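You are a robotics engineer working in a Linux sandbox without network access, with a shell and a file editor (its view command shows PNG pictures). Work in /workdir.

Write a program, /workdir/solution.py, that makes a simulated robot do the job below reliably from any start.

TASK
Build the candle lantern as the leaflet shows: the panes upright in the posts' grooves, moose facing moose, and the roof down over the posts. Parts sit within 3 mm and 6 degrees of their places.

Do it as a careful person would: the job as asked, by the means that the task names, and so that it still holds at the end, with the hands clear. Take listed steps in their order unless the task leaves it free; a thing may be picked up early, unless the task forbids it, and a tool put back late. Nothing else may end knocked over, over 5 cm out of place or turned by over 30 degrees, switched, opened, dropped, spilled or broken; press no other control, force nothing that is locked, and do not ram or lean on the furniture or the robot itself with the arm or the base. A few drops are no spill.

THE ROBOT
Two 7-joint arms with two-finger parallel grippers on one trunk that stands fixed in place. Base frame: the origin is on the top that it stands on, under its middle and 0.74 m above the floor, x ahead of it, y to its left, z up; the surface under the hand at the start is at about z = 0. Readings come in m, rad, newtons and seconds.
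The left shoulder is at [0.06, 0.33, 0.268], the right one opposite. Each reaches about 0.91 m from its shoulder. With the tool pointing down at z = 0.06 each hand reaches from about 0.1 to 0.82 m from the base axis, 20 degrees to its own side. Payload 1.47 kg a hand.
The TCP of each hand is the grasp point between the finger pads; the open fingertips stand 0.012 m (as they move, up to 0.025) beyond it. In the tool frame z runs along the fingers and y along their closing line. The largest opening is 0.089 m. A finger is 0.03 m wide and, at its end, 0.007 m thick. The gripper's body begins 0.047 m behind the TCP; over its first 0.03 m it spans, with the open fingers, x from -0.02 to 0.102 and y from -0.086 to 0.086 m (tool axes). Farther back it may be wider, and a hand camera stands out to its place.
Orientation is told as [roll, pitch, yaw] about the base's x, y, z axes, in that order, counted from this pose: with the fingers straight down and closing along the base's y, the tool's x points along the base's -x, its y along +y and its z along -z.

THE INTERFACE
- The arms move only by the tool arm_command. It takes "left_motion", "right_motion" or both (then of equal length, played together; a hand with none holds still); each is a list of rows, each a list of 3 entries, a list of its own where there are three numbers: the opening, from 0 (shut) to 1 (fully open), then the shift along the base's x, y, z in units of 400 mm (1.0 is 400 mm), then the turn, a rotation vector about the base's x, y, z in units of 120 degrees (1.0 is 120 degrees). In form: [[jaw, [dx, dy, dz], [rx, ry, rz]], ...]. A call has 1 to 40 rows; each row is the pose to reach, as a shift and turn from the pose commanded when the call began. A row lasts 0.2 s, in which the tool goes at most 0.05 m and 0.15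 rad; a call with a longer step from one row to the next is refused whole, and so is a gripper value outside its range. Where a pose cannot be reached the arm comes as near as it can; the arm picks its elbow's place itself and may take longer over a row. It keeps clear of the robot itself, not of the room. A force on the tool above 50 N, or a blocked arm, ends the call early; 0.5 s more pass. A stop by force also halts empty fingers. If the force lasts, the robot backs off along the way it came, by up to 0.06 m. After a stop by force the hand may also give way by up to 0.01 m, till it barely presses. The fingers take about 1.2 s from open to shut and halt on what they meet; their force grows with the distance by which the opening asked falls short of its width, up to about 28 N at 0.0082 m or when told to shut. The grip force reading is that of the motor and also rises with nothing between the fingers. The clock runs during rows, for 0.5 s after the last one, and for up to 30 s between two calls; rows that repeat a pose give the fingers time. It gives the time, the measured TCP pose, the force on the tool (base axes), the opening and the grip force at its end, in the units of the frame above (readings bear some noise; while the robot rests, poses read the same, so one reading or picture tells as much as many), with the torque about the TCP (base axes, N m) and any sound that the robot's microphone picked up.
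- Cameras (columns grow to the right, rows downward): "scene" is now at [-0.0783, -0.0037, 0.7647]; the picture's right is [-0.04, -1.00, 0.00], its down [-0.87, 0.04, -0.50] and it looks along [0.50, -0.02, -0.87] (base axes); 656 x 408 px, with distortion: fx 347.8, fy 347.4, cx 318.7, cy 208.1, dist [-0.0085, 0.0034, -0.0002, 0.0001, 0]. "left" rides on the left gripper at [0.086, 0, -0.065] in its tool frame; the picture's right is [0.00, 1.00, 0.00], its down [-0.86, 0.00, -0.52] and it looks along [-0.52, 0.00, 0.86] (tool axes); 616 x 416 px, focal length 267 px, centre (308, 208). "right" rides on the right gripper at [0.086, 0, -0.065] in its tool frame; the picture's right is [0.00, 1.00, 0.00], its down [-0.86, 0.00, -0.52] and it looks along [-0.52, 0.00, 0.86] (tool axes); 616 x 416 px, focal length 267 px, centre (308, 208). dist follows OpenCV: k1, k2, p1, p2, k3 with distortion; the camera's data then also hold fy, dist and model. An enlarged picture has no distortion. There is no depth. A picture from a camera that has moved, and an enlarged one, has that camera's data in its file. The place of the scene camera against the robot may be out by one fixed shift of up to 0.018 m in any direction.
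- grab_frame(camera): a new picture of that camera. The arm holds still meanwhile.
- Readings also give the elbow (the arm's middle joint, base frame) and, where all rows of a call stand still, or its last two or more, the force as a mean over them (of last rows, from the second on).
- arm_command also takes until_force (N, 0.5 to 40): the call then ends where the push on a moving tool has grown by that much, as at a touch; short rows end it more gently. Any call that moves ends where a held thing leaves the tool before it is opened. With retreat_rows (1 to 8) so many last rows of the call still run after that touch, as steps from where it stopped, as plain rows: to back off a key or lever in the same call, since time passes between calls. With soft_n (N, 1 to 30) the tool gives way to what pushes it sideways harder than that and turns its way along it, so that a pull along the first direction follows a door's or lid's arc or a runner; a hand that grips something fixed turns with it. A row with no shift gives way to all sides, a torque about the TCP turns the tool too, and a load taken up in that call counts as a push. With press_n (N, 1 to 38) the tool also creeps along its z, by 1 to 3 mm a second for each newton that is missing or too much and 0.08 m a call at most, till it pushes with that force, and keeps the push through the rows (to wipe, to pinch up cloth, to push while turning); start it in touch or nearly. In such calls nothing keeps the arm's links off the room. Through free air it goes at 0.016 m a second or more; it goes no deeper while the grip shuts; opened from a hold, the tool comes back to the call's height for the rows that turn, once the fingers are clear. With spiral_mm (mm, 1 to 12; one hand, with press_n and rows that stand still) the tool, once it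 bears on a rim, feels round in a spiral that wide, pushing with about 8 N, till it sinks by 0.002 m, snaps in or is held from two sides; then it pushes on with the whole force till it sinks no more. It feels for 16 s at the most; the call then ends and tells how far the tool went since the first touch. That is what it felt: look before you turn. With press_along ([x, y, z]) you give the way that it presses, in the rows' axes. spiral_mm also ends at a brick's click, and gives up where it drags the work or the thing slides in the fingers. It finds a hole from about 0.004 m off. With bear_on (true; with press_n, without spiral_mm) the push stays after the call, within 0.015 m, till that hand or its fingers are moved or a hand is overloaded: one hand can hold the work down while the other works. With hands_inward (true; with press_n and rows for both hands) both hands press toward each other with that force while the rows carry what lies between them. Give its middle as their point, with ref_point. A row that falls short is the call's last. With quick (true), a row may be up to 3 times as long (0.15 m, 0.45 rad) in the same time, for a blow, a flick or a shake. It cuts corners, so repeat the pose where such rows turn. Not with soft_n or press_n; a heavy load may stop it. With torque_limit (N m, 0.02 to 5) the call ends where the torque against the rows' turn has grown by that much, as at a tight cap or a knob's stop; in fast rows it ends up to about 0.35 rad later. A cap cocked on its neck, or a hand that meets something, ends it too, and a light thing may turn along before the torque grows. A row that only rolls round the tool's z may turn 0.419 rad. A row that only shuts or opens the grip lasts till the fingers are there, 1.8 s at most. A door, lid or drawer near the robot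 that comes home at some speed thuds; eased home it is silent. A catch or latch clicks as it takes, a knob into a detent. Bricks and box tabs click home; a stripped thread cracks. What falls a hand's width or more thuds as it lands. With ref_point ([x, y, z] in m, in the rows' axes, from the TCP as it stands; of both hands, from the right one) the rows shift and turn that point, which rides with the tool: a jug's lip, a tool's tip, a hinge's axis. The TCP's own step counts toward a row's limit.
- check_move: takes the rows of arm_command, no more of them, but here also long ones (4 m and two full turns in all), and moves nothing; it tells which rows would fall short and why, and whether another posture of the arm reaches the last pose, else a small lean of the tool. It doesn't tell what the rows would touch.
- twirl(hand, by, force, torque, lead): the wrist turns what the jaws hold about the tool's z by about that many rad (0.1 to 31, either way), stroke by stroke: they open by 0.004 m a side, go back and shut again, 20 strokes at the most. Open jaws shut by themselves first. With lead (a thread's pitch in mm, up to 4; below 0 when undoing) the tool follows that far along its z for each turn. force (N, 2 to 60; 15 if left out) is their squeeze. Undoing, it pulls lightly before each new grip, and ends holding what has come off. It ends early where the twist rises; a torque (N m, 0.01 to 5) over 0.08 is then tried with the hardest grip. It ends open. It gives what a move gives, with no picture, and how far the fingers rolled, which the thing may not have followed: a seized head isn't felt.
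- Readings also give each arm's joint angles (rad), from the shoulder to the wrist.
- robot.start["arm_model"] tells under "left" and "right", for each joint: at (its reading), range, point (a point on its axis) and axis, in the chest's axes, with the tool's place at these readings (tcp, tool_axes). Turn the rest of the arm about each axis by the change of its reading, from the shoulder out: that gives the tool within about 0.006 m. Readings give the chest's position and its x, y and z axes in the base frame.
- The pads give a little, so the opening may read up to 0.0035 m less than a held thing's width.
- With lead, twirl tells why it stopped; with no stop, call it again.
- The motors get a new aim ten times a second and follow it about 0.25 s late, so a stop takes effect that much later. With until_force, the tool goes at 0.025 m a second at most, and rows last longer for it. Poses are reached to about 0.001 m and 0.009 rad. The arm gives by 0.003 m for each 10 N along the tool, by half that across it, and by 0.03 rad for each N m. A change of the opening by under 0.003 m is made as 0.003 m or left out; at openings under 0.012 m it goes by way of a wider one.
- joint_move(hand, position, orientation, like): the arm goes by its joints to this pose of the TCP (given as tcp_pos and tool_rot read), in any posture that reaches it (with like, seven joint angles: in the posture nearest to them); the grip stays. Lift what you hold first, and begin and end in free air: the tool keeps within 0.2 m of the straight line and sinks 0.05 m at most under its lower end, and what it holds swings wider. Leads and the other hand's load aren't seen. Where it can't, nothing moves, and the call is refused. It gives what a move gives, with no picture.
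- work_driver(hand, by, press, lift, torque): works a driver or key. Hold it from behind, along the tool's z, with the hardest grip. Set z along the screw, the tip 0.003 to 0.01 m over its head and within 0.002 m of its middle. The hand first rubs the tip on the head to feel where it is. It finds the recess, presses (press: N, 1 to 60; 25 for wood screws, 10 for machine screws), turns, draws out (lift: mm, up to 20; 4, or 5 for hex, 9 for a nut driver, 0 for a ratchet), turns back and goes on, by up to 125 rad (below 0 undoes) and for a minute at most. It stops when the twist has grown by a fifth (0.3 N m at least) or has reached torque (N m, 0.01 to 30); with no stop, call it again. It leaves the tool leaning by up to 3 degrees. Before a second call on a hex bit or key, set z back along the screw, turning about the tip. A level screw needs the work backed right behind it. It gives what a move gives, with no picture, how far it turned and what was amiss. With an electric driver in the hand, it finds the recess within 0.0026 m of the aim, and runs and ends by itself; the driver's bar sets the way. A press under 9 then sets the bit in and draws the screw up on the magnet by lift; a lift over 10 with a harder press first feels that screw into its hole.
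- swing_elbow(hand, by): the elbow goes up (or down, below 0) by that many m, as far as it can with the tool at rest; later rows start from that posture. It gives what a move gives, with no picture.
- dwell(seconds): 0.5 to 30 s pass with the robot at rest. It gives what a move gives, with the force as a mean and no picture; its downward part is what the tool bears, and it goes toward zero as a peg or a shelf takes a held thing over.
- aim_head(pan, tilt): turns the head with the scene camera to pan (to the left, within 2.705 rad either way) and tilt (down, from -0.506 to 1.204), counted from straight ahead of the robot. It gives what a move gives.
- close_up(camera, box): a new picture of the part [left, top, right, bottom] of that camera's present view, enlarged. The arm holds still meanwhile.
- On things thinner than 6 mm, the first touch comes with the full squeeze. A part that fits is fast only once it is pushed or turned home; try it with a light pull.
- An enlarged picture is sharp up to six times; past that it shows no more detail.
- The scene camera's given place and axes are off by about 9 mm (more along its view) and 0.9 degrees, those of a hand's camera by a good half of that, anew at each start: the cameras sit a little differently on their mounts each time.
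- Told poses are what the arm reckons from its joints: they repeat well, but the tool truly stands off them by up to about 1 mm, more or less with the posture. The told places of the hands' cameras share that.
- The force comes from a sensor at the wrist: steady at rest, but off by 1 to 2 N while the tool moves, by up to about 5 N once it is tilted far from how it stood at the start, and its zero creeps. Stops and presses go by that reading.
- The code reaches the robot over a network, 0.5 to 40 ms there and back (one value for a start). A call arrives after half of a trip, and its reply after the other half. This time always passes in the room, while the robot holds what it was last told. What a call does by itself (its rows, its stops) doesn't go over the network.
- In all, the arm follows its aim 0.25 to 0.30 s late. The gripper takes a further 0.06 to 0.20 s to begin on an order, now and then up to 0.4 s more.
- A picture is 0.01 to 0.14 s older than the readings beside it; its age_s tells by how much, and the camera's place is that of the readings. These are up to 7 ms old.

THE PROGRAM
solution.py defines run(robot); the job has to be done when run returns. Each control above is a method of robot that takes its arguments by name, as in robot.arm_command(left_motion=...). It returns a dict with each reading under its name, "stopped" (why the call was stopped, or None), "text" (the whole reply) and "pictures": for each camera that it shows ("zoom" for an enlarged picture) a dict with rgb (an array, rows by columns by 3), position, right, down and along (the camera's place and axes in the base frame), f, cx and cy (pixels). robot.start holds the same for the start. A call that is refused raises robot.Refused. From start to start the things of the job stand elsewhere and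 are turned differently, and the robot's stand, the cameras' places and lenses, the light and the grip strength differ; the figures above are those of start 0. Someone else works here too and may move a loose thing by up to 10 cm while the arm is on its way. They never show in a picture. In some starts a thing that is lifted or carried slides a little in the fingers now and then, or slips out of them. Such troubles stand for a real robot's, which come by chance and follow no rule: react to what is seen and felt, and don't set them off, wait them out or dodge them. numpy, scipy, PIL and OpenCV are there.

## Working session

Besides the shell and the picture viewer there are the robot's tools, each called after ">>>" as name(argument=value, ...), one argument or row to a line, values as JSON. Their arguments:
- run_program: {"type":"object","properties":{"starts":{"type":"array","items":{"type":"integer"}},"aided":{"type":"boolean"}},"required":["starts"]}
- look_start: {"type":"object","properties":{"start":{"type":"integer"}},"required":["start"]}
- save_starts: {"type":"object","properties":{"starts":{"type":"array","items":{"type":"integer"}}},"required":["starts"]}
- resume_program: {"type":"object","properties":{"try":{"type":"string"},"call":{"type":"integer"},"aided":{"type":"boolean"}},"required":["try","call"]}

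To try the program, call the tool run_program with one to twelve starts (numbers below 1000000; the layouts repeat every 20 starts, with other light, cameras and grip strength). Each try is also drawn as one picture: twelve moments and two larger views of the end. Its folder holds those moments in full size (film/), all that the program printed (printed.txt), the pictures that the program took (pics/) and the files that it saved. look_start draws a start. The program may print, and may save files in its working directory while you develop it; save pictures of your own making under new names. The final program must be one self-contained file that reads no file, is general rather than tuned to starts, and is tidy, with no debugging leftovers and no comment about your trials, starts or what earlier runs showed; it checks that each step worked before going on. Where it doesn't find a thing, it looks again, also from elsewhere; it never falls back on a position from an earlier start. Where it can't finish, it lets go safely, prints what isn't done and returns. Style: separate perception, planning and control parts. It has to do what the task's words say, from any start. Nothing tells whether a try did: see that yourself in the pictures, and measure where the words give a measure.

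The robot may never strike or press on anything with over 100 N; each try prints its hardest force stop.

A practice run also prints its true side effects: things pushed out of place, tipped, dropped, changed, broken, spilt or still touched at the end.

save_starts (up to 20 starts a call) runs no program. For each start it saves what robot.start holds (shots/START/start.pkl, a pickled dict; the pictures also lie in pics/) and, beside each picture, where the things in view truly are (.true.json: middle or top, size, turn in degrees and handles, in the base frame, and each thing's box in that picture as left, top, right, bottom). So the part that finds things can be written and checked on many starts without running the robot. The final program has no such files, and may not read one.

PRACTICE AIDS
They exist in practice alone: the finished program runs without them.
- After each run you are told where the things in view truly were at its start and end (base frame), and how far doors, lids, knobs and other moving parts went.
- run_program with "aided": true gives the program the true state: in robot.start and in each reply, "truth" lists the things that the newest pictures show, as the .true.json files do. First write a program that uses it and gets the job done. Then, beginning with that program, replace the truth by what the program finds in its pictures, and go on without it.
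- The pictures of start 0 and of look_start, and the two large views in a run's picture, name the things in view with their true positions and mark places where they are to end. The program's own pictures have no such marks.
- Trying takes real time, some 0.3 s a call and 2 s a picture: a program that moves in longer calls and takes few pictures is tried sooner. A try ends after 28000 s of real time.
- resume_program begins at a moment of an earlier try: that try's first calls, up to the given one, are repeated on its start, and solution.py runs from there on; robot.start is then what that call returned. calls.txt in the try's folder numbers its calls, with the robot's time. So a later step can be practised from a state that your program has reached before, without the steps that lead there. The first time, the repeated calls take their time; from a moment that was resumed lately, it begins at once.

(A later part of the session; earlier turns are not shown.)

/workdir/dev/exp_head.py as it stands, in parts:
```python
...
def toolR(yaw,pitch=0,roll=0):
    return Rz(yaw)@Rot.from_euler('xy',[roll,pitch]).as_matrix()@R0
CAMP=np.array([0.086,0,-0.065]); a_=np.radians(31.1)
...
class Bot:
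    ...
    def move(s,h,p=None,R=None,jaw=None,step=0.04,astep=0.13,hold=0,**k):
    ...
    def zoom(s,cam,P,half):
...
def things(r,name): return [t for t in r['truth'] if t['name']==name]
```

>>> run_program(
  starts=[0],
)

```text
start 0: the program ran to its end; ended at 0 s after 10 calls; force stops 0; side effects: none; picture: runs/005_start0/film.png
truly, at the start (base frame, m): lantern base middle [0.344, -0.007, 0.017], turned 77.0 degrees; pillar candle middle [0.524, 0.261, 0.03], turned 84.0 degrees; grooved post middle [0.3, 0.28, 0.075], turned -59.0 degrees; grooved post middle [0.351, 0.311, 0.075], turned 31.0 degrees; grooved post middle [0.331, 0.229, 0.075], turned 31.0 degrees; grooved post middle [0.382, 0.26, 0.075], turned -149.0 degrees; moose pane middle [0.387, -0.234, 0.062], turned -66.0 degrees; pine pane middle [0.427, -0.325, 0.062], turned -66.0 degrees; moose pane middle [0.478, -0.303, 0.062], turned -66.0 degrees; pine pane middle [0.438, -0.211, 0.062], turned -66.0 degrees; copper roof middle [0.231, -0.232, 0.035], turned 81.0 degrees; pane block middle [0.432, -0.268, 0.012], turned -66.0 degrees; lantern leaflet middle [0.641, 0.01, 0.133], turned -89.0 degrees; post block middle [0.341, 0.27, 0.012], turned -59.0 degrees
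truly, at the end (base frame, m): lantern base middle [0.344, -0.007, 0.017], turned 77.0 degrees; pillar candle middle [0.524, 0.261, 0.03], turned 84.0 degrees; grooved post middle [0.3, 0.28, 0.075], turned -59.0 degrees; grooved post middle [0.351, 0.311, 0.075], turned 31.0 degrees; grooved post middle [0.331, 0.229, 0.075], turned 31.0 degrees; grooved post middle [0.382, 0.26, 0.075], turned -149.0 degrees; moose pane middle [0.387, -0.234, 0.062], turned -66.0 degrees; pine pane middle [0.427, -0.325, 0.062], turned -66.0 degrees; moose pane middle [0.478, -0.303, 0.062], turned -66.0 degrees; pine pane middle [0.438, -0.211, 0.062], turned -66.0 degrees; copper roof middle [0.231, -0.232, 0.035], turned 81.0 degrees; pane block middle [0.432, -0.268, 0.012], turned -66.0 degrees; lantern leaflet middle [0.641, 0.01, 0.133], turned -89.0 degrees; post block middle [0.341, 0.27, 0.012], turned -59.0 degrees
'text': 'every row is in reach', 'every row is in reach': '', 'pictures': {}}
left [([0.35, 0.2, 0.2], 2.0), ([0.35, 0.2, 0.2], 4.0), ([0.35, 0.2, 0.2], 5.0)] 0.08 {'stopped': None, 'text': 'every row is in reach', 'every row is in reach': '', 'pictures': {}}
left [([0.35, 0.2, 0.2], 4.0)] 0.07 {'stopped': None, 'text': 'every row is in reach', 'every row is in reach': '', 'pictures': {}}
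left [([0.15, 0.22, 0.3], 1.0), ([0.15, 0.22, 0.2], 1.0), ([0.15, 0.22, 0.12], 1.0)] 0.22 {'stopped': None, 'text': "left hand would fall short: row 2, 3 (row 2: the arm would meet the robot's body; short by 0.012 m and 0.0 rad; no clear posture reaches the last pose from here; it does with the tool turned by [-0.052, 0.262, 0.0] rad about the base axes)", 'left hand would fall short': "row 2, 3 (row 2: the arm would meet the robot's body; short by 0.012 m and 0.0 rad; no clear posture reaches the last pose from here; it does with the tool turned by [-0.052, 0.262, 0.0] rad about the base axes)", 'pictures': {}}
right [([0.208, -0.292, 0.3], -1.0), ([0.208, -0.292, 0.15], -1.0), ([0.208, -0.292, 0.06], -1.0)] 0.25 {'stopped': None, 'text': "right hand would fall short: row 3 (row 3: the arm would meet the robot's body; short by 0.065 m and 0.0 rad; no clear posture reaches the last pose from here; it does with the tool turned by [-0.14, 0.227, 0.0] rad about the base axes)", 'right hand would fall short': "row 3 (row 3: the arm would meet the robot's body; short by 0.065 m and 0.0 rad; no clear posture reaches the last pose from here; it does with the tool turned by [-0.14, 0.227, 0.0] rad about the base axes)", 'pictures': {}}
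right [([0.2, -0.145, 0.3], 0), ([0.055, -0.145, 0.3], 0), ([0.055, -0.145, 0.15], 0), ([0.055, -0.145, 0.06], 0)] 0.40 {'stopped': None, 'text': 'every row is in reach', 'every row is in reach': '', 'pictures': {}}
right [([0.2, -0.145, 0.3], -1.5), ([0.055, -0.145, 0.3], -1.5), ([0.055, -0.145, 0.15], -1.5), ([0.055, -0.145, 0.06], -1.5)] 0.46 {'stopped': None, 'text': 'every row is in reach', 'every row is in reach': '', 'pictures': {}}
right [([0.2, -0.145, 0.3], -3), ([0.055, -0.145, 0.3], -3), ([0.055, -0.145, 0.15], -3), ([0.055, -0.145, 0.06], -3)] 0.69 {'stopped': None, 'text': 'every row is in reach', 'every row is in reach': '', 'pictures': {}}
left [([0.208, -0.292, 0.3], 1.0), ([0.208, -0.292, 0.15], 1.0), ([0.208, -0.292, 0.06], 1.0)] 0.06 {'stopped': None, 'text': 'every row is in reach', 'every row is in reach': '', 'pictures': {}}
```

```bash
cd /workdir; head -3 runs/005_start0/printed.txt; cat dev/exp_head.py > solution.py; cat >> solution.py <<'EOF'
LOG=[]
def snap(b,cam,P,half,tag):
    r=b.zoom(cam,P,half)
    LOG.append(dict(tag=tag,cam=cam,pic=r['pictures']['zoom'],read={k:v for k,v in b.r.items() if k not in('pictures','truth','arm_model')}))
def view(b,h,P,yaw,dist,off=0.0,pitch=0.0):
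    # put point P on a ray that is `off` rad from the tool axis as seen from the camera
    R=toolR(yaw,pitch)
    loc=CAMP+dist*np.array([-np.sin(off),0,np.cos(off)])
    b.move(h,np.array(P)-R@loc,R,hold=1)
def run(robot):
    b=Bot(robot); S=robot.start
    base=things(S,'lantern base')[0]; c=np.array(base['centre']); c[2]=0.02
    b.move('right',[0.3,-0.35,0.35],toolR(0))
    for yaw,d,off in [(0,0.3,0.3),(0,0.24,0.1),(1.0,0.26,0.3),(2.0,0.26,0.3),(3.0,0.26,0.3),(4.0,0.26,0.3),(4.0,0.34,0.3),(3.0,0.34,0.2),(1.5,0.34,0.2)]:
        view(b,'left',c,yaw,d,off); snap(b,'left',c,0.125,'base')
    posts=things(S,'grooved post'); pc=np.mean([p['centre'] for p in posts],0); pc[2]=0.139
    for yaw,d,off in [(1.5,0.2,0.1),(3.0,0.2,0.3),(0.5,0.2,0.3)]:
        view(b,'left',pc,yaw,d,off); snap(b,'left',pc,0.085,'posts')
    p=posts[2]; q=np.array(p['centre']); q[2]=0.139; y=np.radians(p['yaw'])
    for yaw,d,off in [(y,0.13,0.0),(y,0.13,0.6),(y+np.pi/2,0.13,0.0),(y+np.pi/2,0.13,0.6),(y+np.pi*1.5,0.13,0.6),(y+np.pi,0.13,0.6),(y+np.pi/2,0.13,0.3)]:
        if yaw>4: 
            view(b,'left',q,y+np.pi,d,off)
        view(b,'left',q,yaw,d,off); snap(b,'left',q,0.025,'post')
    cd=np.array(things(S,'pillar candle')[0]['centre'])
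    view(b,'left',cd,1.0,0.3,0.4); snap(b,'left',cd,0.06,'candle')
    b.move('left',[0.3,0.35,0.35],toolR(0.5))
    snap(b,'scene',c,0.14,'base')
    for yaw,d,off in [(0,0.3,0.3),(0,0.24,0.1),(-1.0,0.26,0.3),(-2.0,0.26,0.3),(-3.0,0.26,0.3),(-4.0,0.26,0.3),(-4.0,0.34,0.3),(-3.0,0.34,0.2),(-1.5,0.34,0.2)]:
        view(b,'right',c,yaw,d,off); snap(b,'right',c,0.125,'base')
    panes=things(S,'moose pane')+things(S,'pine pane'); pc=np.mean([p['centre'] for p in panes],0); pc[2]=0.09
    y=np.radians(panes[0]['yaw'])
    for yaw,d,off in [(y,0.25,0.2),(y-np.pi/2,0.25,0.6),(y+np.pi/2-0.3,0.25,0.6)]:
        view(b,'right',pc,yaw,d,off); snap(b,'right',pc,0.15,'panes')
    q=np.array(panes[0]['centre']); q[2]=0.118
    for yaw,d,off in [(y,0.13,0.6),(y-np.pi/2,0.13,0.6)]:
        view(b,'right',q,yaw,d,off); snap(b,'right',q,0.06,'pane')
    rf=np.array(things(S,'copper roof')[0]['centre'])
    for yaw,d,off in [(-2.5,0.3,0.3),(-1.0,0.3,0.5)]:
        view(b,'right',rf,yaw,d,off); snap(b,'right',rf,0.13,'roof')
    pickle.dump(dict(log=LOG,truth=S['truth'],arm=S['arm_model']),open('views.pkl','wb'))
EOF
```

```text
left [([0.35, 0.2, 0.2], 0)] 0.11 {'stopped': None, 'text': 'every row is in reach', 'every row is in reach': '', 'pictures': {}}
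left [([0.35, 0.2, 0.2], -1.0)] 0.05 {'stopped': None, 'text': 'every row is in reach', 'every row is in reach': '', 'pictures': {}}
left [([0.35, 0.2, 0.2], 2.0), ([0.35, 0.2, 0.2], 4.0), ([0.35, 0.2, 0.2], 5.0)] 0.08 {'stopped': None, 'text': 'every row is in reach', 'every row is in reach': '', 'pictures': {}}
```

>>> run_program(
  starts=[0],
  aided=true,
)

```text
start 0: the program ran to its end; ended at 99 s after 76 calls; force stops 0; side effects: none; picture: runs/006_start0/film.png
truly, at the start (base frame, m): lantern base middle [0.344, -0.007, 0.017], turned 77.0 degrees; pillar candle middle [0.524, 0.261, 0.03], turned 84.0 degrees; grooved post middle [0.3, 0.28, 0.075], turned -59.0 degrees; grooved post middle [0.351, 0.311, 0.075], turned 31.0 degrees; grooved post middle [0.331, 0.229, 0.075], turned 31.0 degrees; grooved post middle [0.382, 0.26, 0.075], turned -149.0 degrees; moose pane middle [0.387, -0.234, 0.062], turned -66.0 degrees; pine pane middle [0.427, -0.325, 0.062], turned -66.0 degrees; moose pane middle [0.478, -0.303, 0.062], turned -66.0 degrees; pine pane middle [0.438, -0.211, 0.062], turned -66.0 degrees; copper roof middle [0.231, -0.232, 0.035], turned 81.0 degrees; pane block middle [0.432, -0.268, 0.012], turned -66.0 degrees; lantern leaflet middle [0.641, 0.01, 0.133], turned -89.0 degrees; post block middle [0.341, 0.27, 0.012], turned -59.0 degrees
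truly, at the end (base frame, m): lantern base middle [0.344, -0.007, 0.017], turned 77.0 degrees; pillar candle middle [0.524, 0.261, 0.03], turned 84.0 degrees; grooved post middle [0.3, 0.28, 0.075], turned -59.0 degrees; grooved post middle [0.351, 0.311, 0.075], turned 31.0 degrees; grooved post middle [0.331, 0.229, 0.075], turned 31.0 degrees; grooved post middle [0.382, 0.26, 0.075], turned -149.0 degrees; moose pane middle [0.387, -0.234, 0.062], turned -66.0 degrees; pine pane middle [0.427, -0.325, 0.062], turned -66.0 degrees; moose pane middle [0.478, -0.303, 0.062], turned -66.0 degrees; pine pane middle [0.438, -0.211, 0.062], turned -66.0 degrees; copper roof middle [0.231, -0.232, 0.035], turned 81.0 degrees; pane block middle [0.432, -0.268, 0.012], turned -66.0 degrees; post block middle [0.341, 0.27, 0.012], turned -59.0 degrees; end plate middle [0.451, 0.502, 0.071], turned -90.0 degrees; filter pad middle [0.451, 0.537, 0.071], turned -90.0 degrees; hollow frame middle [0.451, 0.572, 0.071], turned -90.0 degrees
.154, -0.749, 2.238, -0.122, 1.018, -1.215]
 t 65.5 stop None at [ 0.34   -0.0154  0.2035] err [-0.2 -0.1  0.1] [ 1. -3. -2.] F [0.2, -0.2, 0.2] T [0.03, 0.04, 0.0] w 0.0888 0.0 q [1.468, -0.164, -0.602, 2.26, -0.11, 1.016, -0.209]
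 t 67.9 stop None at [ 0.3346 -0.0079  0.2034] err [-0.3  0.4  0. ] [-2. -2. -4.] F [-0.1, 0.0, 0.3] T [0.02, -0.01, 0.0] w 0.0888 0.0 q [1.415, -0.145, -0.531, 2.251, -0.089, 1.019, 0.798]
 t 70.3 stop None at [ 0.3383 -0.      0.2034] err [0.3 0.1 0. ] [-3.  0. -2.] F [0.0, 0.0, 0.2] T [0.0, 0.0, 0.0] w 0.0888 0.0 q [1.309, -0.105, -0.426, 2.22, -0.052, 1.021, 1.772]
 t 71.6 stop None at [ 0.3539 -0.0177  0.2799] err [0.4 0.3 0.1] [-3.  0. -0.] F [0.0, -0.1, -0.2] T [0.02, 0.0, -0.01] w 0.0888 0.1 q [1.367, -0.188, -0.508, 2.066, -0.098, 1.244, 1.756]
 t 74.0 stop None at [ 0.3254 -0.0095  0.2881] err [-0.3  0.1 -0.1] [-2. -2.  2.] F [0.0, -0.1, 0.1] T [0.01, 0.0, 0.0] w 0.0888 0.1 q [1.499, -0.251, -0.557, 2.087, -0.14, 1.271, 0.855]
 t 77.2 stop None at [ 0.3456 -0.0252  0.288 ] err [ 0.3  0.2 -0.2] [ 2. -2. -1.] F [-0.1, -0.1, 0.0] T [0.01, -0.02, 0.0] w 0.0888 0.0 q [1.656, -0.291, -0.744, 2.082, -0.202, 1.279, -0.648]
 t 79.5 stop None at [ 0.4474 -0.302   0.2699] err [ 0.1 -0.6 -0.1] [-4.  1. -2.] F [0.1, 0.2, 0.4] T [-0.04, 0.01, 0.0] w 0.0888 0.0 q [1.415, -0.738, -1.033, 2.18, -0.625, 1.431, -1.365]
 t 82.9 stop None at [ 0.4833 -0.2457  0.2311] err [ 0.4  0.1 -0.2] [ 3.  1. -2.] F [-0.1, 0.0, 0.1] T [0.01, -0.02, -0.01] w 0.0888 0.1 q [1.295, -0.253, -1.026, 2.164, -0.237, 1.122, -0.03]
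 t 88.1 stop None at [ 0.3775 -0.2744  0.231 ] err [-0.2  0.4 -0.3] [ 3. -2. -4.] F [0.1, -0.3, 0.2] T [0.05, 0.01, 0.0] w 0.0888 0.0 q [1.501, -1.107, -0.955, 2.436, -0.817, 1.562, -2.314]
 t 90.8 stop None at [ 0.3921 -0.2454  0.1605] err [-0.   0.1  0.2] [-2. -3.  3.] F [-0.2, 0.1, 0.2] T [-0.01, -0.02, 0.0] w 0.0888 0.0 q [1.424, -0.754, -1.082, 2.541, -0.733, 1.138, -1.148]
 t 94.2 stop None at [ 0.376  -0.2393  0.1606] err [ 0.5 -0.2  0.3] [-2. -1. -2.] F [0.0, -0.2, 0.3] T [0.04, 0.0, 0.0] w 0.0888 0.0 q [1.107, -0.557, -0.796, 2.611, -0.469, 0.995, 0.244]
 t 96.0 stop None at [ 0.2334 -0.2305  0.2564] err [ 0.3 -0.1 -0.2] [-0. -3. -1.] F [0.0, 0.1, 0.1] T [0.0, 0.0, -0.01] w 0.0888 0.0 q [1.073, -1.121, -0.354, 2.698, -0.319, 1.539, 0.284]
 t 99.2 stop None at [ 0.1998 -0.1833  0.233 ] err [ 0.   0.  -0.3] [ 1. -2. -2.] F [-0.1, -0.2, 0.0] T [0.03, 0.0, 0.0] w 0.0888 0.1 q [1.606, -1.229, -0.529, 2.742, -0.496, 1.578, -0.733]
```

```bash
cd /workdir; ls runs/006_start0; python3 - <<'EOF'
import pickle,numpy as np
from PIL import Image
from scipy.spatial.transform import Rotation as Rot
np.set_printoptions(suppress=True,precision=4,linewidth=200)
R0=np.diag([-1.,1,-1])
D=pickle.load(open('runs/006_start0/views.pkl','rb'))
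ims=[]
for i,v in enumerate(D['log']):
    h=v['cam']; p=v['pic']; d=v['read']
    if h!='scene':
        R=Rot.from_euler('xyz',d[h+'_tool_rot']).as_matrix()@R0
        print(i,v['tag'],h,R.T@(p['position']-d[h+'_tcp_pos']),R.T@p['right'],R.T@p['along'],p['f'],d[h+'_tool_rot'])
    ims.append(Image.fromarray(p['rgb']))
def mont(ims,out,cols):
    w,h=616,416; rows=(len(ims)+cols-1)//cols
    M=Image.new('RGB',(w*cols,h*rows))
    for k,i in enumerate(ims): M.paste(i,((k%cols)*w,(k//cols)*h))
    M.save(out)
mont(ims[9:18],'m1.png',3); mont(ims[29:38],'m2.png',3)
EOF
```

```text
calls.txt
film
film.png
pics
printed.txt
solution.py
views.pkl
0 base left [ 0.0864 -0.0005 -0.0647] [0.0002 1.     0.0006] [-0.5168 -0.0005  0.8561] 718.6 [0.0, 0.0, -0.002]
1 base left [ 0.0868 -0.0004 -0.0643] [-0.0007  1.      0.0011] [-0.5178 -0.0013  0.8556] 533.5 [0.0, 0.002, 0.0]
2 base left [ 0.0866 -0.0003 -0.0649] [ 0.0005  1.     -0.0005] [-0.5166  0.0006  0.8562] 621.6 [-0.004, -0.002, 1.0]
3 base left [ 0.0866  0.0002 -0.0649] [-0.0003  1.     -0.0005] [-0.5161  0.0003  0.8566] 621.5 [0.0, 0.002, 2.004]
4 base left [ 0.0866  0.0001 -0.065 ] [ 0.0003  1.     -0.001 ] [-0.5179  0.001   0.8555] 621.7 [0.0, 0.002, 3.0]
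5 base left [ 0.0861 -0.0002 -0.0649] [-0.0007  1.     -0.0006] [-0.5174  0.0002  0.8558] 621.6 [-0.002, 0.0, -2.284]
6 base left [ 0.0861  0.0002 -0.0647] [ 0.0001  1.     -0.0011] [-0.5172  0.001   0.8558] 811.8 [-0.002, 0.0, -2.286]
7 base left [ 0.0864  0.0006 -0.065 ] [-0.0005  1.     -0.0014] [-0.5165  0.001   0.8564] 789.3 [0.0, 0.003, 3.0]
8 base left [ 0.0866 -0.0001 -0.0647] [0.     1.0001 0.0003] [-0.5175 -0.0003  0.8557] 788.2 [-0.002, 0.002, 1.499]
9 posts left [ 0.0867  0.     -0.0647] [-0.0006  1.0001 -0.0014] [-0.5161  0.001   0.8565] 654.3 [-0.004, 0.002, 1.501]
10 posts left [ 0.0863 -0.     -0.0652] [ 0.0001  1.     -0.0012] [-0.5164  0.0011  0.8564] 702.5 [-0.002, 0.0, 3.0]
11 posts left [ 0.0866 -0.0002 -0.0649] [-0.0007  1.      0.0014] [-0.5163 -0.0016  0.8565] 701.5 [0.0, 0.002, 0.501]
12 post left [ 0.0866 -0.0002 -0.0651] [-0.0002  1.      0.0014] [-0.5164 -0.0014  0.8564] 1370.3 [0.0, -0.002, 0.543]
13 post left [ 0.0866 -0.0005 -0.0647] [-0.0002  1.     -0.0004] [-0.5174  0.0002  0.8557] 1596.8 [-0.002, -0.002, 0.543]
14 post left [ 0.0866  0.0003 -0.0645] [-0.0005  1.     -0.0006] [-0.517   0.0002  0.8561] 1375.5 [-0.002, 0.002, 2.115]
15 post left [ 0.0865  0.0003 -0.0648] [-0.0003  1.0001 -0.001 ] [-0.5162  0.0007  0.8565] 1596.8 [-0.002, 0.0, 2.115]
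16 post left [ 0.0862 -0.0002 -0.0648] [-0.0002  1.      0.0007] [-0.5181 -0.0008  0.8553] 1599.1 [-0.003, 0.0, -1.03]
17 post left [ 0.086   0.     -0.0647] [ 0.0004  1.     -0.0008] [-0.5181  0.0009  0.8553] 1599.3 [0.0, 0.0, -2.606]
18 post left [ 0.0867  0.0004 -0.0649] [-0.0013  1.0001 -0.0005] [-0.5163 -0.0004  0.8565] 1549.6 [0.002, 0.003, 2.112]
19 candle left [ 0.0868 -0.0001 -0.0644] [-0.0002  1.     -0.    ] [-0.5167 -0.0001  0.8562] 1523.8 [0.003, 0.002, 0.998]
21 base right [ 0.0854  0.0006 -0.0655] [-0.0007  1.     -0.0001] [-0.517  -0.0003  0.856 ] 717.0 [-0.002, 0.0, -0.002]
22 base right [ 0.0854  0.0007 -0.0654] [-0.0008  1.      0.0009] [-0.5178 -0.0012  0.8555] 533.8 [0.0, 0.0, -0.002]
23 base right [ 0.0863  0.0011 -0.0653] [-0.0011  1.      0.0004] [-0.5183 -0.0009  0.8552] 622.4 [0.002, 0.002, -1.0]
24 base right [ 0.0872  0.0006 -0.0654] [0.0003 1.     0.0002] [-0.5179 -0.      0.8555] 622.2 [0.002, 0.002, -2.002]
25 base right [ 0.0875 -0.0007 -0.0651] [-0.0002  1.     -0.0007] [-0.5179  0.0006  0.8555] 621.9 [0.002, 0.002, -3.004]
26 base right [ 0.0864 -0.001  -0.065 ] [-0.0003  0.9999 -0.0012] [-0.5175  0.0008  0.8557] 622.4 [0.002, 0.002, 2.281]
27 base right [ 0.0866 -0.0009 -0.0651] [-0.0002  0.9999 -0.0004] [-0.5177  0.0002  0.8556] 813.6 [0.002, 0.002, 2.283]
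28 base right [ 0.0871 -0.0004 -0.0652] [-0.0006  1.     -0.0005] [-0.5175  0.0001  0.8557] 788.8 [0.002, 0.002, -2.998]
29 base right [ 0.0869  0.001  -0.0652] [-0.0012  0.9999  0.0014] [-0.5173 -0.0018  0.8559] 789.3 [0.002, 0.002, -1.501]
30 panes right [ 0.0865  0.0009 -0.0654] [0.0007 1.     0.0004] [-0.5184  0.0001  0.8552] 481.7 [-0.002, -0.003, -1.154]
31 panes right [ 0.0871 -0.0001 -0.0655] [-0.      0.9999 -0.0004] [-0.5173  0.0004  0.8559] 512.4 [-0.003, 0.0, -2.725]
32 panes right [ 0.0854  0.0003 -0.0654] [0.0002 0.9999 0.0003] [-0.5175 -0.0002  0.8557] 511.9 [0.003, -0.002, 0.115]
33 pane right [ 0.0866  0.0011 -0.0652] [-0.0006  1.      0.0013] [-0.5183 -0.0014  0.8553] 666.7 [0.002, -0.003, -1.149]
34 pane right [ 0.0871 -0.0003 -0.0651] [ 0.0001  1.     -0.0001] [-0.5175  0.      0.8556] 668.4 [0.002, 0.0, -2.725]
35 roof right [ 0.0872  0.     -0.0653] [-0.0004  1.     -0.0003] [-0.5172  0.      0.8559] 690.3 [0.002, 0.002, -2.501]
36 roof right [ 0.0867  0.0008 -0.0653] [0.0002 1.     0.0013] [-0.5182 -0.0009  0.8552] 709.3 [0.002, 0.0, -1.002]
```

View /workdir/m1.png

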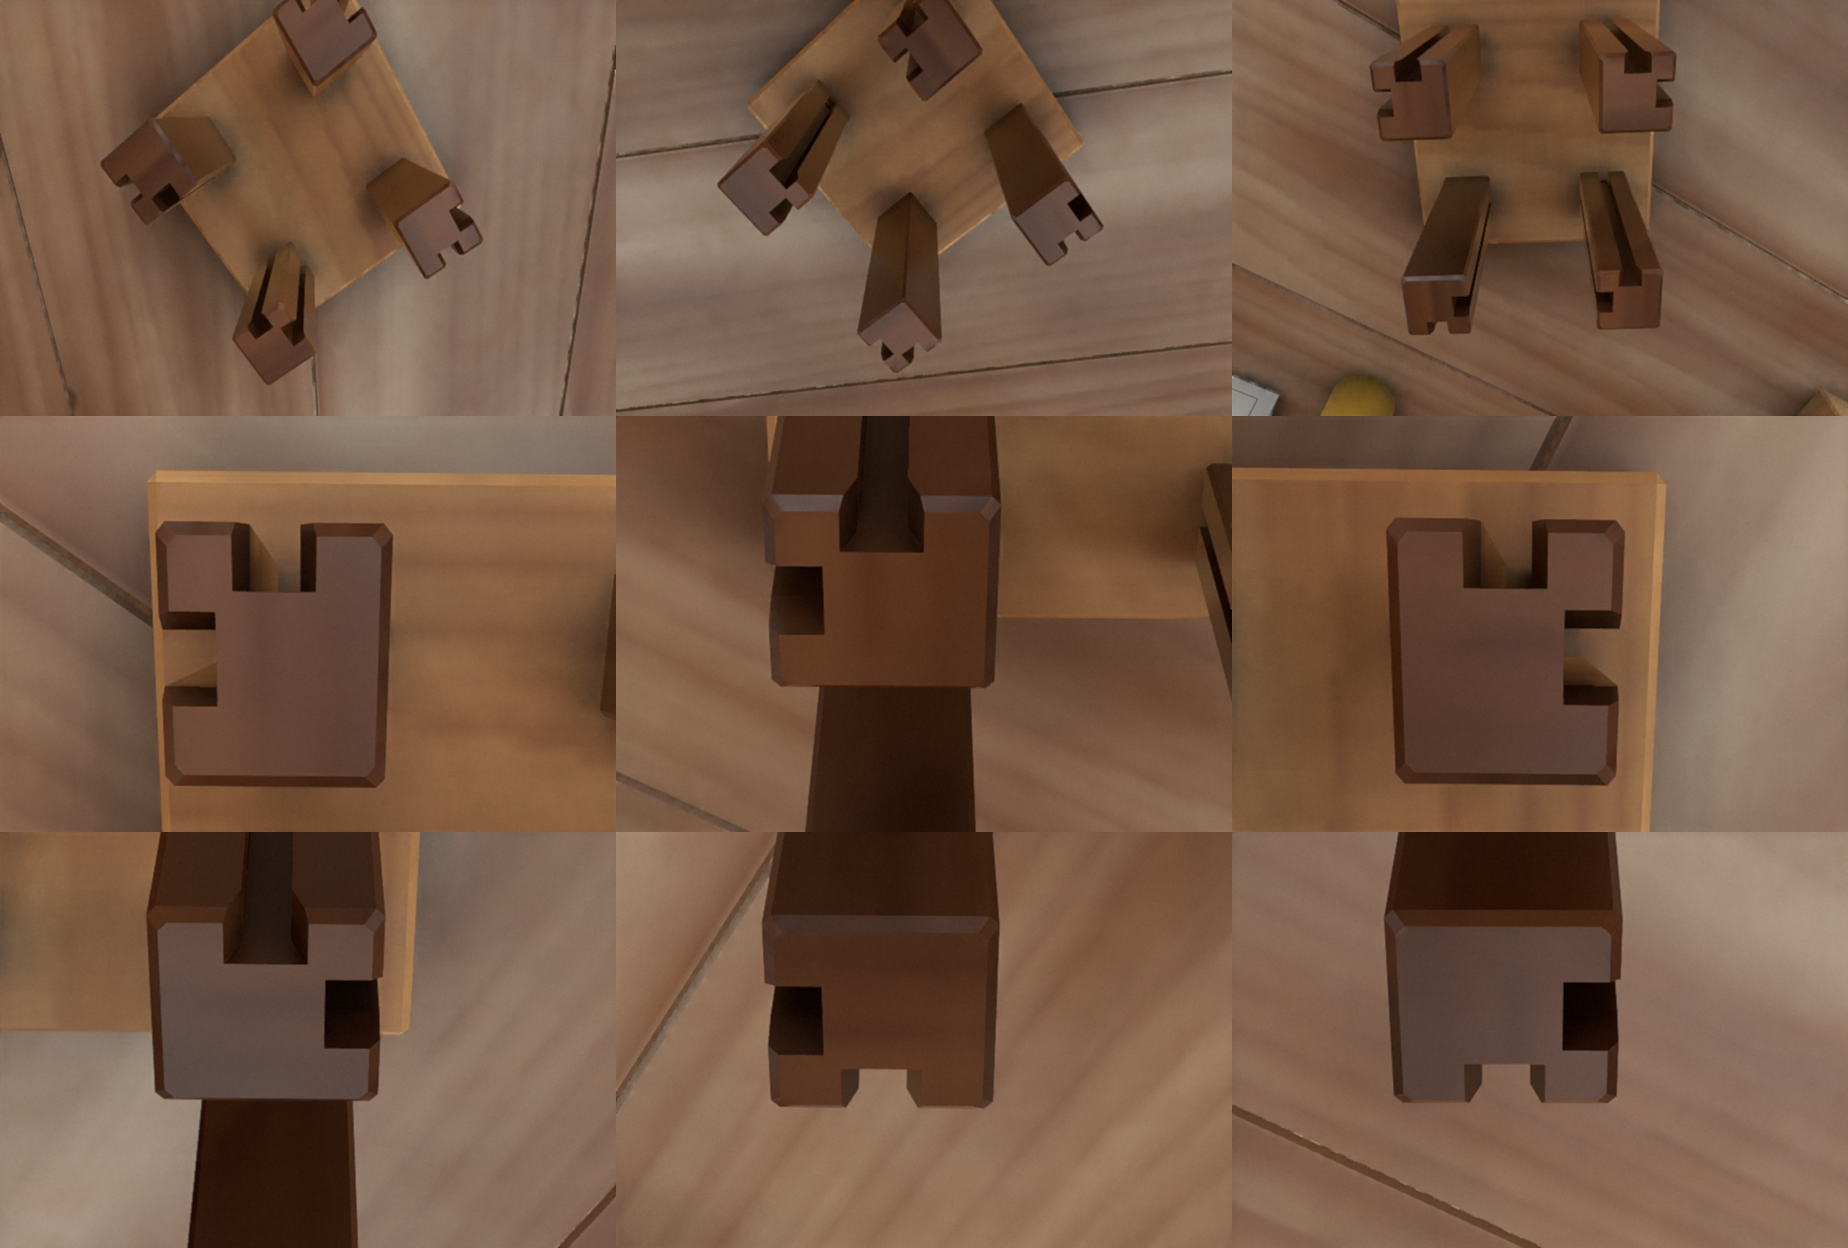

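View /workdir/m2.png

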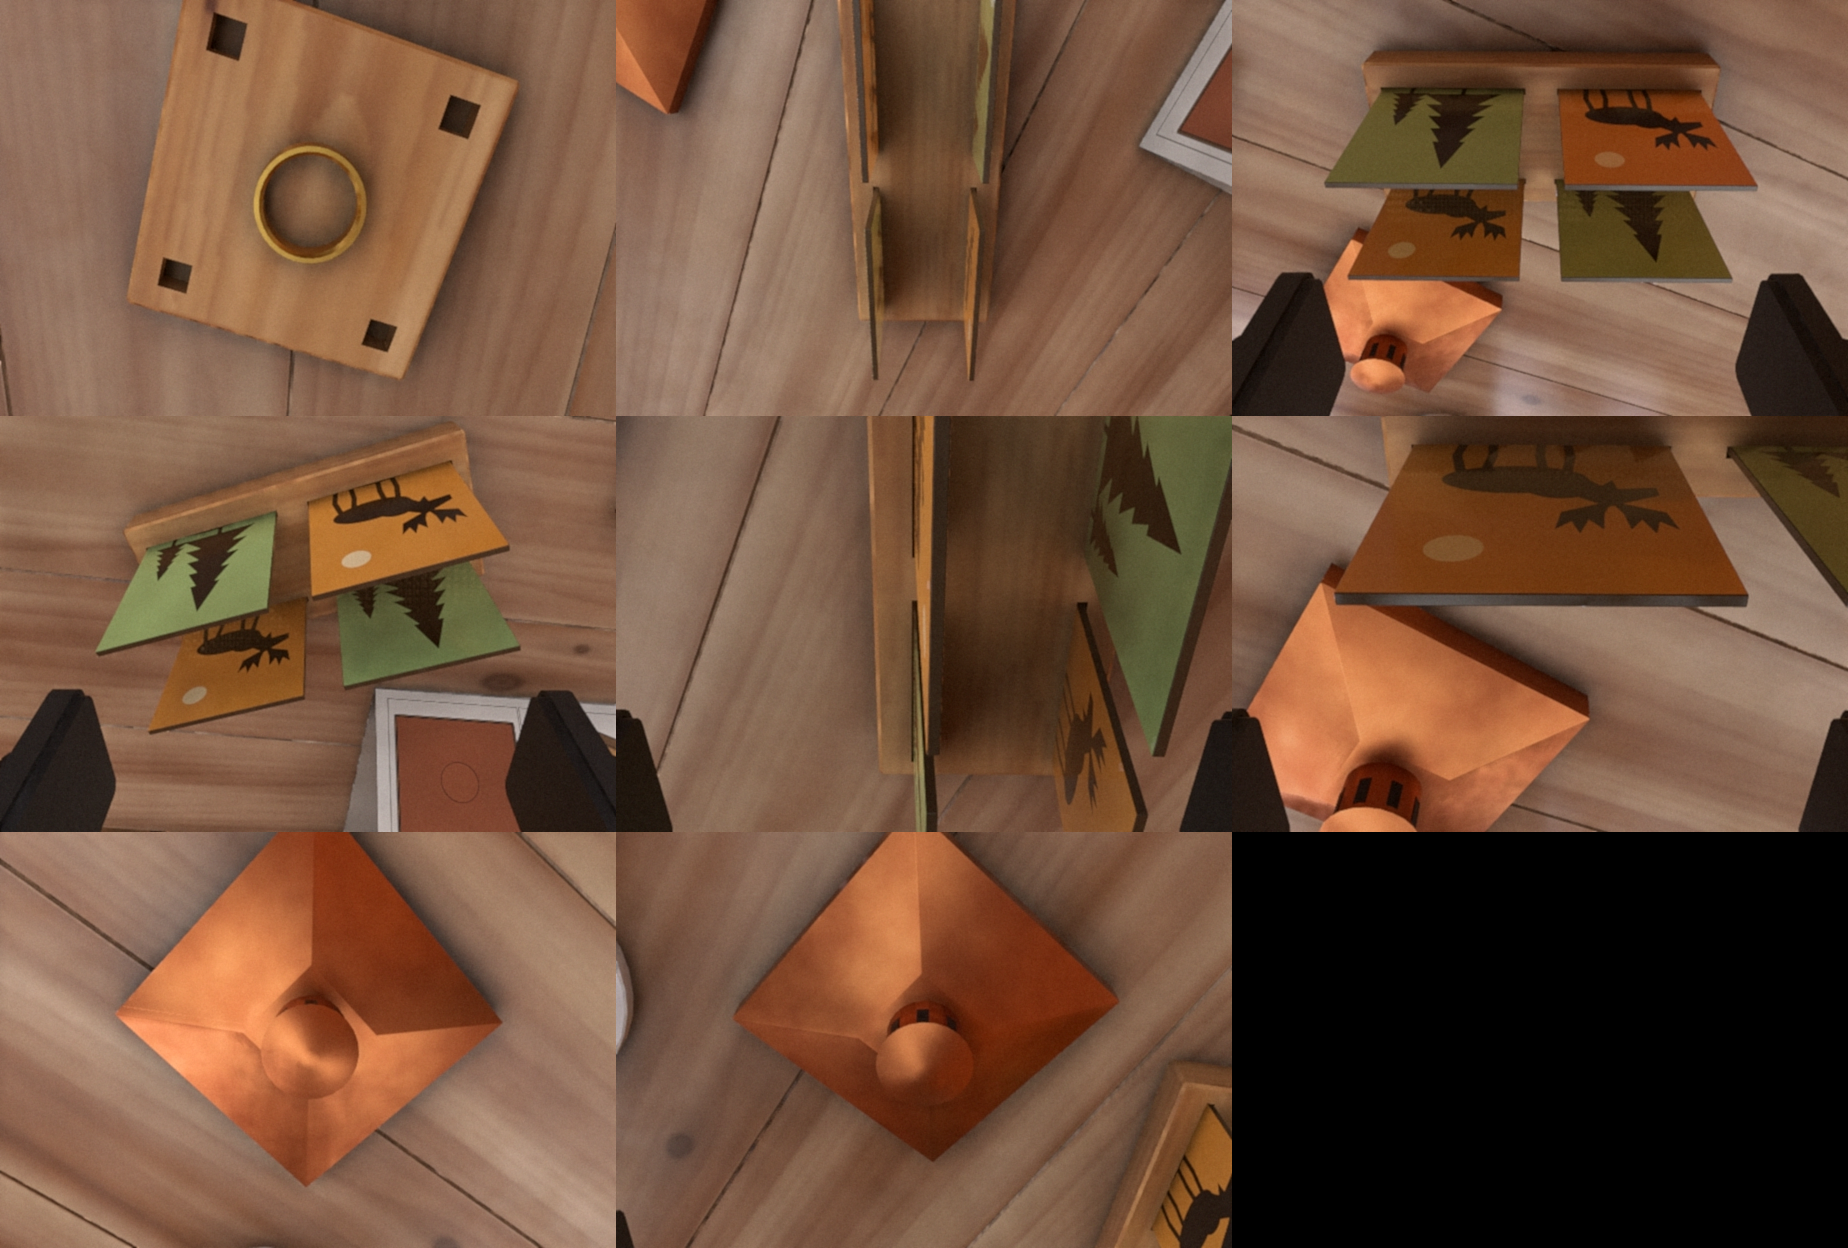

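```bash
cd /workdir; cat > dev/meas1.py <<'EOF'
import pickle,numpy as np,cv2
from scipy.spatial.transform import Rotation as Rot
from scipy.optimize import least_squares
from scipy import ndimage as ndi
np.set_printoptions(suppress=True,precision=3,linewidth=200)
R0=np.diag([-1.,1,-1])
D=pickle.load(open('runs/006_start0/views.pkl','rb'))
def Rz(a): return Rot.from_euler('z',a).as_matrix()
def campose(p):
    R=np.array([p['right'],p['down'],p['along']]).T
    u,_,v=np.linalg.svd(R); return u@v,np.array(p['position'])
def proj(p,R,t,P):
    c=(P-t)@R; return np.stack([p['cx']-.5+p['f']*c[:,0]/c[:,2],p['cy']-.5+p['f']*c[:,1]/c[:,2]],1)
def quads(rgb):
    g=rgb[...,0].astype(np.float32)
    bg=cv2.medianBlur(rgb[...,0],101).astype(np.float32)
    m=(g<0.66*bg).astype(np.uint8)
    m=cv2.morphologyEx(m,cv2.MORPH_OPEN,np.ones((5,5)))
    out=[]
    for c in cv2.findContours(m,cv2.RETR_EXTERNAL,cv2.CHAIN_APPROX_NONE)[0]:
        a=cv2.contourArea(c)
        if not 300<a<3500: continue
        q=cv2.approxPolyDP(c,4,True)
        if len(q)!=4: continue
        q=q[:,0].astype(float); lines=[]
        if q.min()<4 or q[:,1].max()>411: continue
        gs=ndi.gaussian_filter(g,0.7)
        for i in range(4):
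            a,b=q[i],q[(i+1)%4]; t=(b-a)/np.linalg.norm(b-a); n=np.array([t[1],-t[0]])
            if n@(a-q.mean(0))<0:n=-n
            pts=[]
            for s in np.linspace(.2,.8,12):
                ds=np.arange(-4,4.01,.1); X=a+(b-a)*s+ds[:,None]*n
                pr=ndi.map_coordinates(gs,[X[:,1],X[:,0]],order=3)
                pts.append(X[np.argmax(np.gradient(pr))])
            pts=np.array(pts); c0=pts.mean(0); nn=np.linalg.svd(pts-c0)[2][1]; lines.append((nn,nn@c0))
        out.append(np.array([np.linalg.solve([lines[i-1][0],lines[i][0]],[lines[i-1][1],lines[i][1]]) for i in range(4)]))
    return out
def model(x,y,yaw,s,w,z):
    P=[]
    for sx,sy in((1,1),(-1,1),(-1,-1),(1,-1)):
        for a,b in((1,1),(-1,1),(-1,-1),(1,-1)): P.append([sx*s+a*w/2,sy*s+b*w/2,z])
    return np.array(P)@Rz(yaw).T+[x,y,0]
res={}
for h in('left','right'):
    obs=[]
    for v in D['log']:
        if v['tag']!='base' or v['cam']!=h: continue
        p=v['pic']; R,t=campose(p); uv=proj(p,R,t,model(.344,-.007,np.radians(77),.046,.013,.02))
        for q in quads(p['rgb']):
            k=np.argmin(np.linalg.norm(uv.reshape(4,4,2).mean(1)-q.mean(0),axis=1))
            u=uv[4*k:4*k+4]
            if np.linalg.norm(u.mean(0)-q.mean(0))>45: continue
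            u=u-u.mean(0)+q.mean(0)
            for c in q: obs.append((v,4*k+np.argmin(np.linalg.norm(u-c,axis=1)),c))
    print(h,len(obs))
    for mode in('cam','tcp'):
        def cam(v,x):
            p=v['pic']; R,t=campose(p)
            if mode=='tcp':
                a=np.arcsin(0.517); CR=np.array([[0,1,0],[-np.cos(a),0,-np.sin(a)],[-np.sin(a),0,np.cos(a)]]).T
                t=np.array(v['read'][h+'_tcp_pos'])+R@CR.T@[0.0864,0,-0.065]
            return R@Rot.from_rotvec(x[:3]).as_matrix(),t+R@x[3:6]
        def f(x):
            P=model(*x[6:11],0.02); r=[]
            for v,k,c in obs:
                R,t=cam(v,x); r.append(proj(v['pic'],R,t,P[k:k+1])[0]-c)
            return np.ravel(r)
        s=least_squares(f,[0,0,0,0,0,0,.344,-.007,np.radians(77),.046,.013],x_scale=1e-3,loss='soft_l1')
        print(mode,'rms px',np.sqrt(np.mean(s.fun**2)),'rot mrad',s.x[:3]*1e3,'t mm',s.x[3:6]*1e3,'xy',s.x[6:8]*1e3,np.degrees(s.x[8]),s.x[9:]*1e3)
        r=s.fun.reshape(-1,2)
        ids=np.array([id(o[0]) for o in obs])
        print('  per view mean',[np.round(r[ids==i].mean(0),2).tolist() for i in dict.fromkeys(ids)])
        res[h,mode]=s.x
pickle.dump(res,open('dev/cal0.pkl','wb'))
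EOF
python3 dev/meas1.py
```

```text
left 140
cam rms px 0.3743929320517216 rot mrad [ -1.887   3.123 -13.385] t mm [ 3.608  0.603 -5.885] xy [343.726  -8.206] 77.43761641330195 [45.898 12.387]
  per view mean [[0.29, -0.03], [-0.14, 0.25], [-0.52, -0.28], [-0.2, 0.2], [0.31, 0.02], [0.49, -0.08], [-0.34, 0.15], [-0.6, -0.1], [0.72, -0.05]]
tcp rms px 0.2673691450955697 rot mrad [ -3.313   5.696 -12.233] t mm [ 2.689  0.341 -6.726] xy [343.793  -7.878] 77.43324260759844 [46.05  12.426]
  per view mean [[0.03, -0.11], [-0.16, -0.09], [-0.43, 0.03], [0.3, 0.21], [0.34, -0.1], [-0.06, 0.02], [-0.23, -0.1], [0.09, -0.31], [0.09, 0.46]]
right 128
cam rms px 0.2731949823682327 rot mrad [-6.763  1.754 -5.659] t mm [-0.46   0.794  1.046] xy [344.844  -6.978] 77.33270679749198 [46.038 12.386]
  per view mean [[-0.12, -0.07], [-0.06, -0.0], [-0.21, -0.28], [0.08, -0.13], [0.28, 0.41], [-0.09, -0.09], [-0.03, 0.38], [-0.22, -0.31], [0.29, 0.11]]
tcp rms px 0.2278019461339603 rot mrad [-6.351  1.933 -5.775] t mm [-0.525  1.08   1.206] xy [343.971  -7.531] 77.33315474413918 [45.975 12.37 ]
  per view mean [[-0.09, 0.12], [0.16, 0.04], [-0.25, 0.13], [0.23, 0.06], [-0.24, -0.12], [0.2, -0.17], [0.33, 0.01], [-0.24, 0.09], [0.04, -0.15]]
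```

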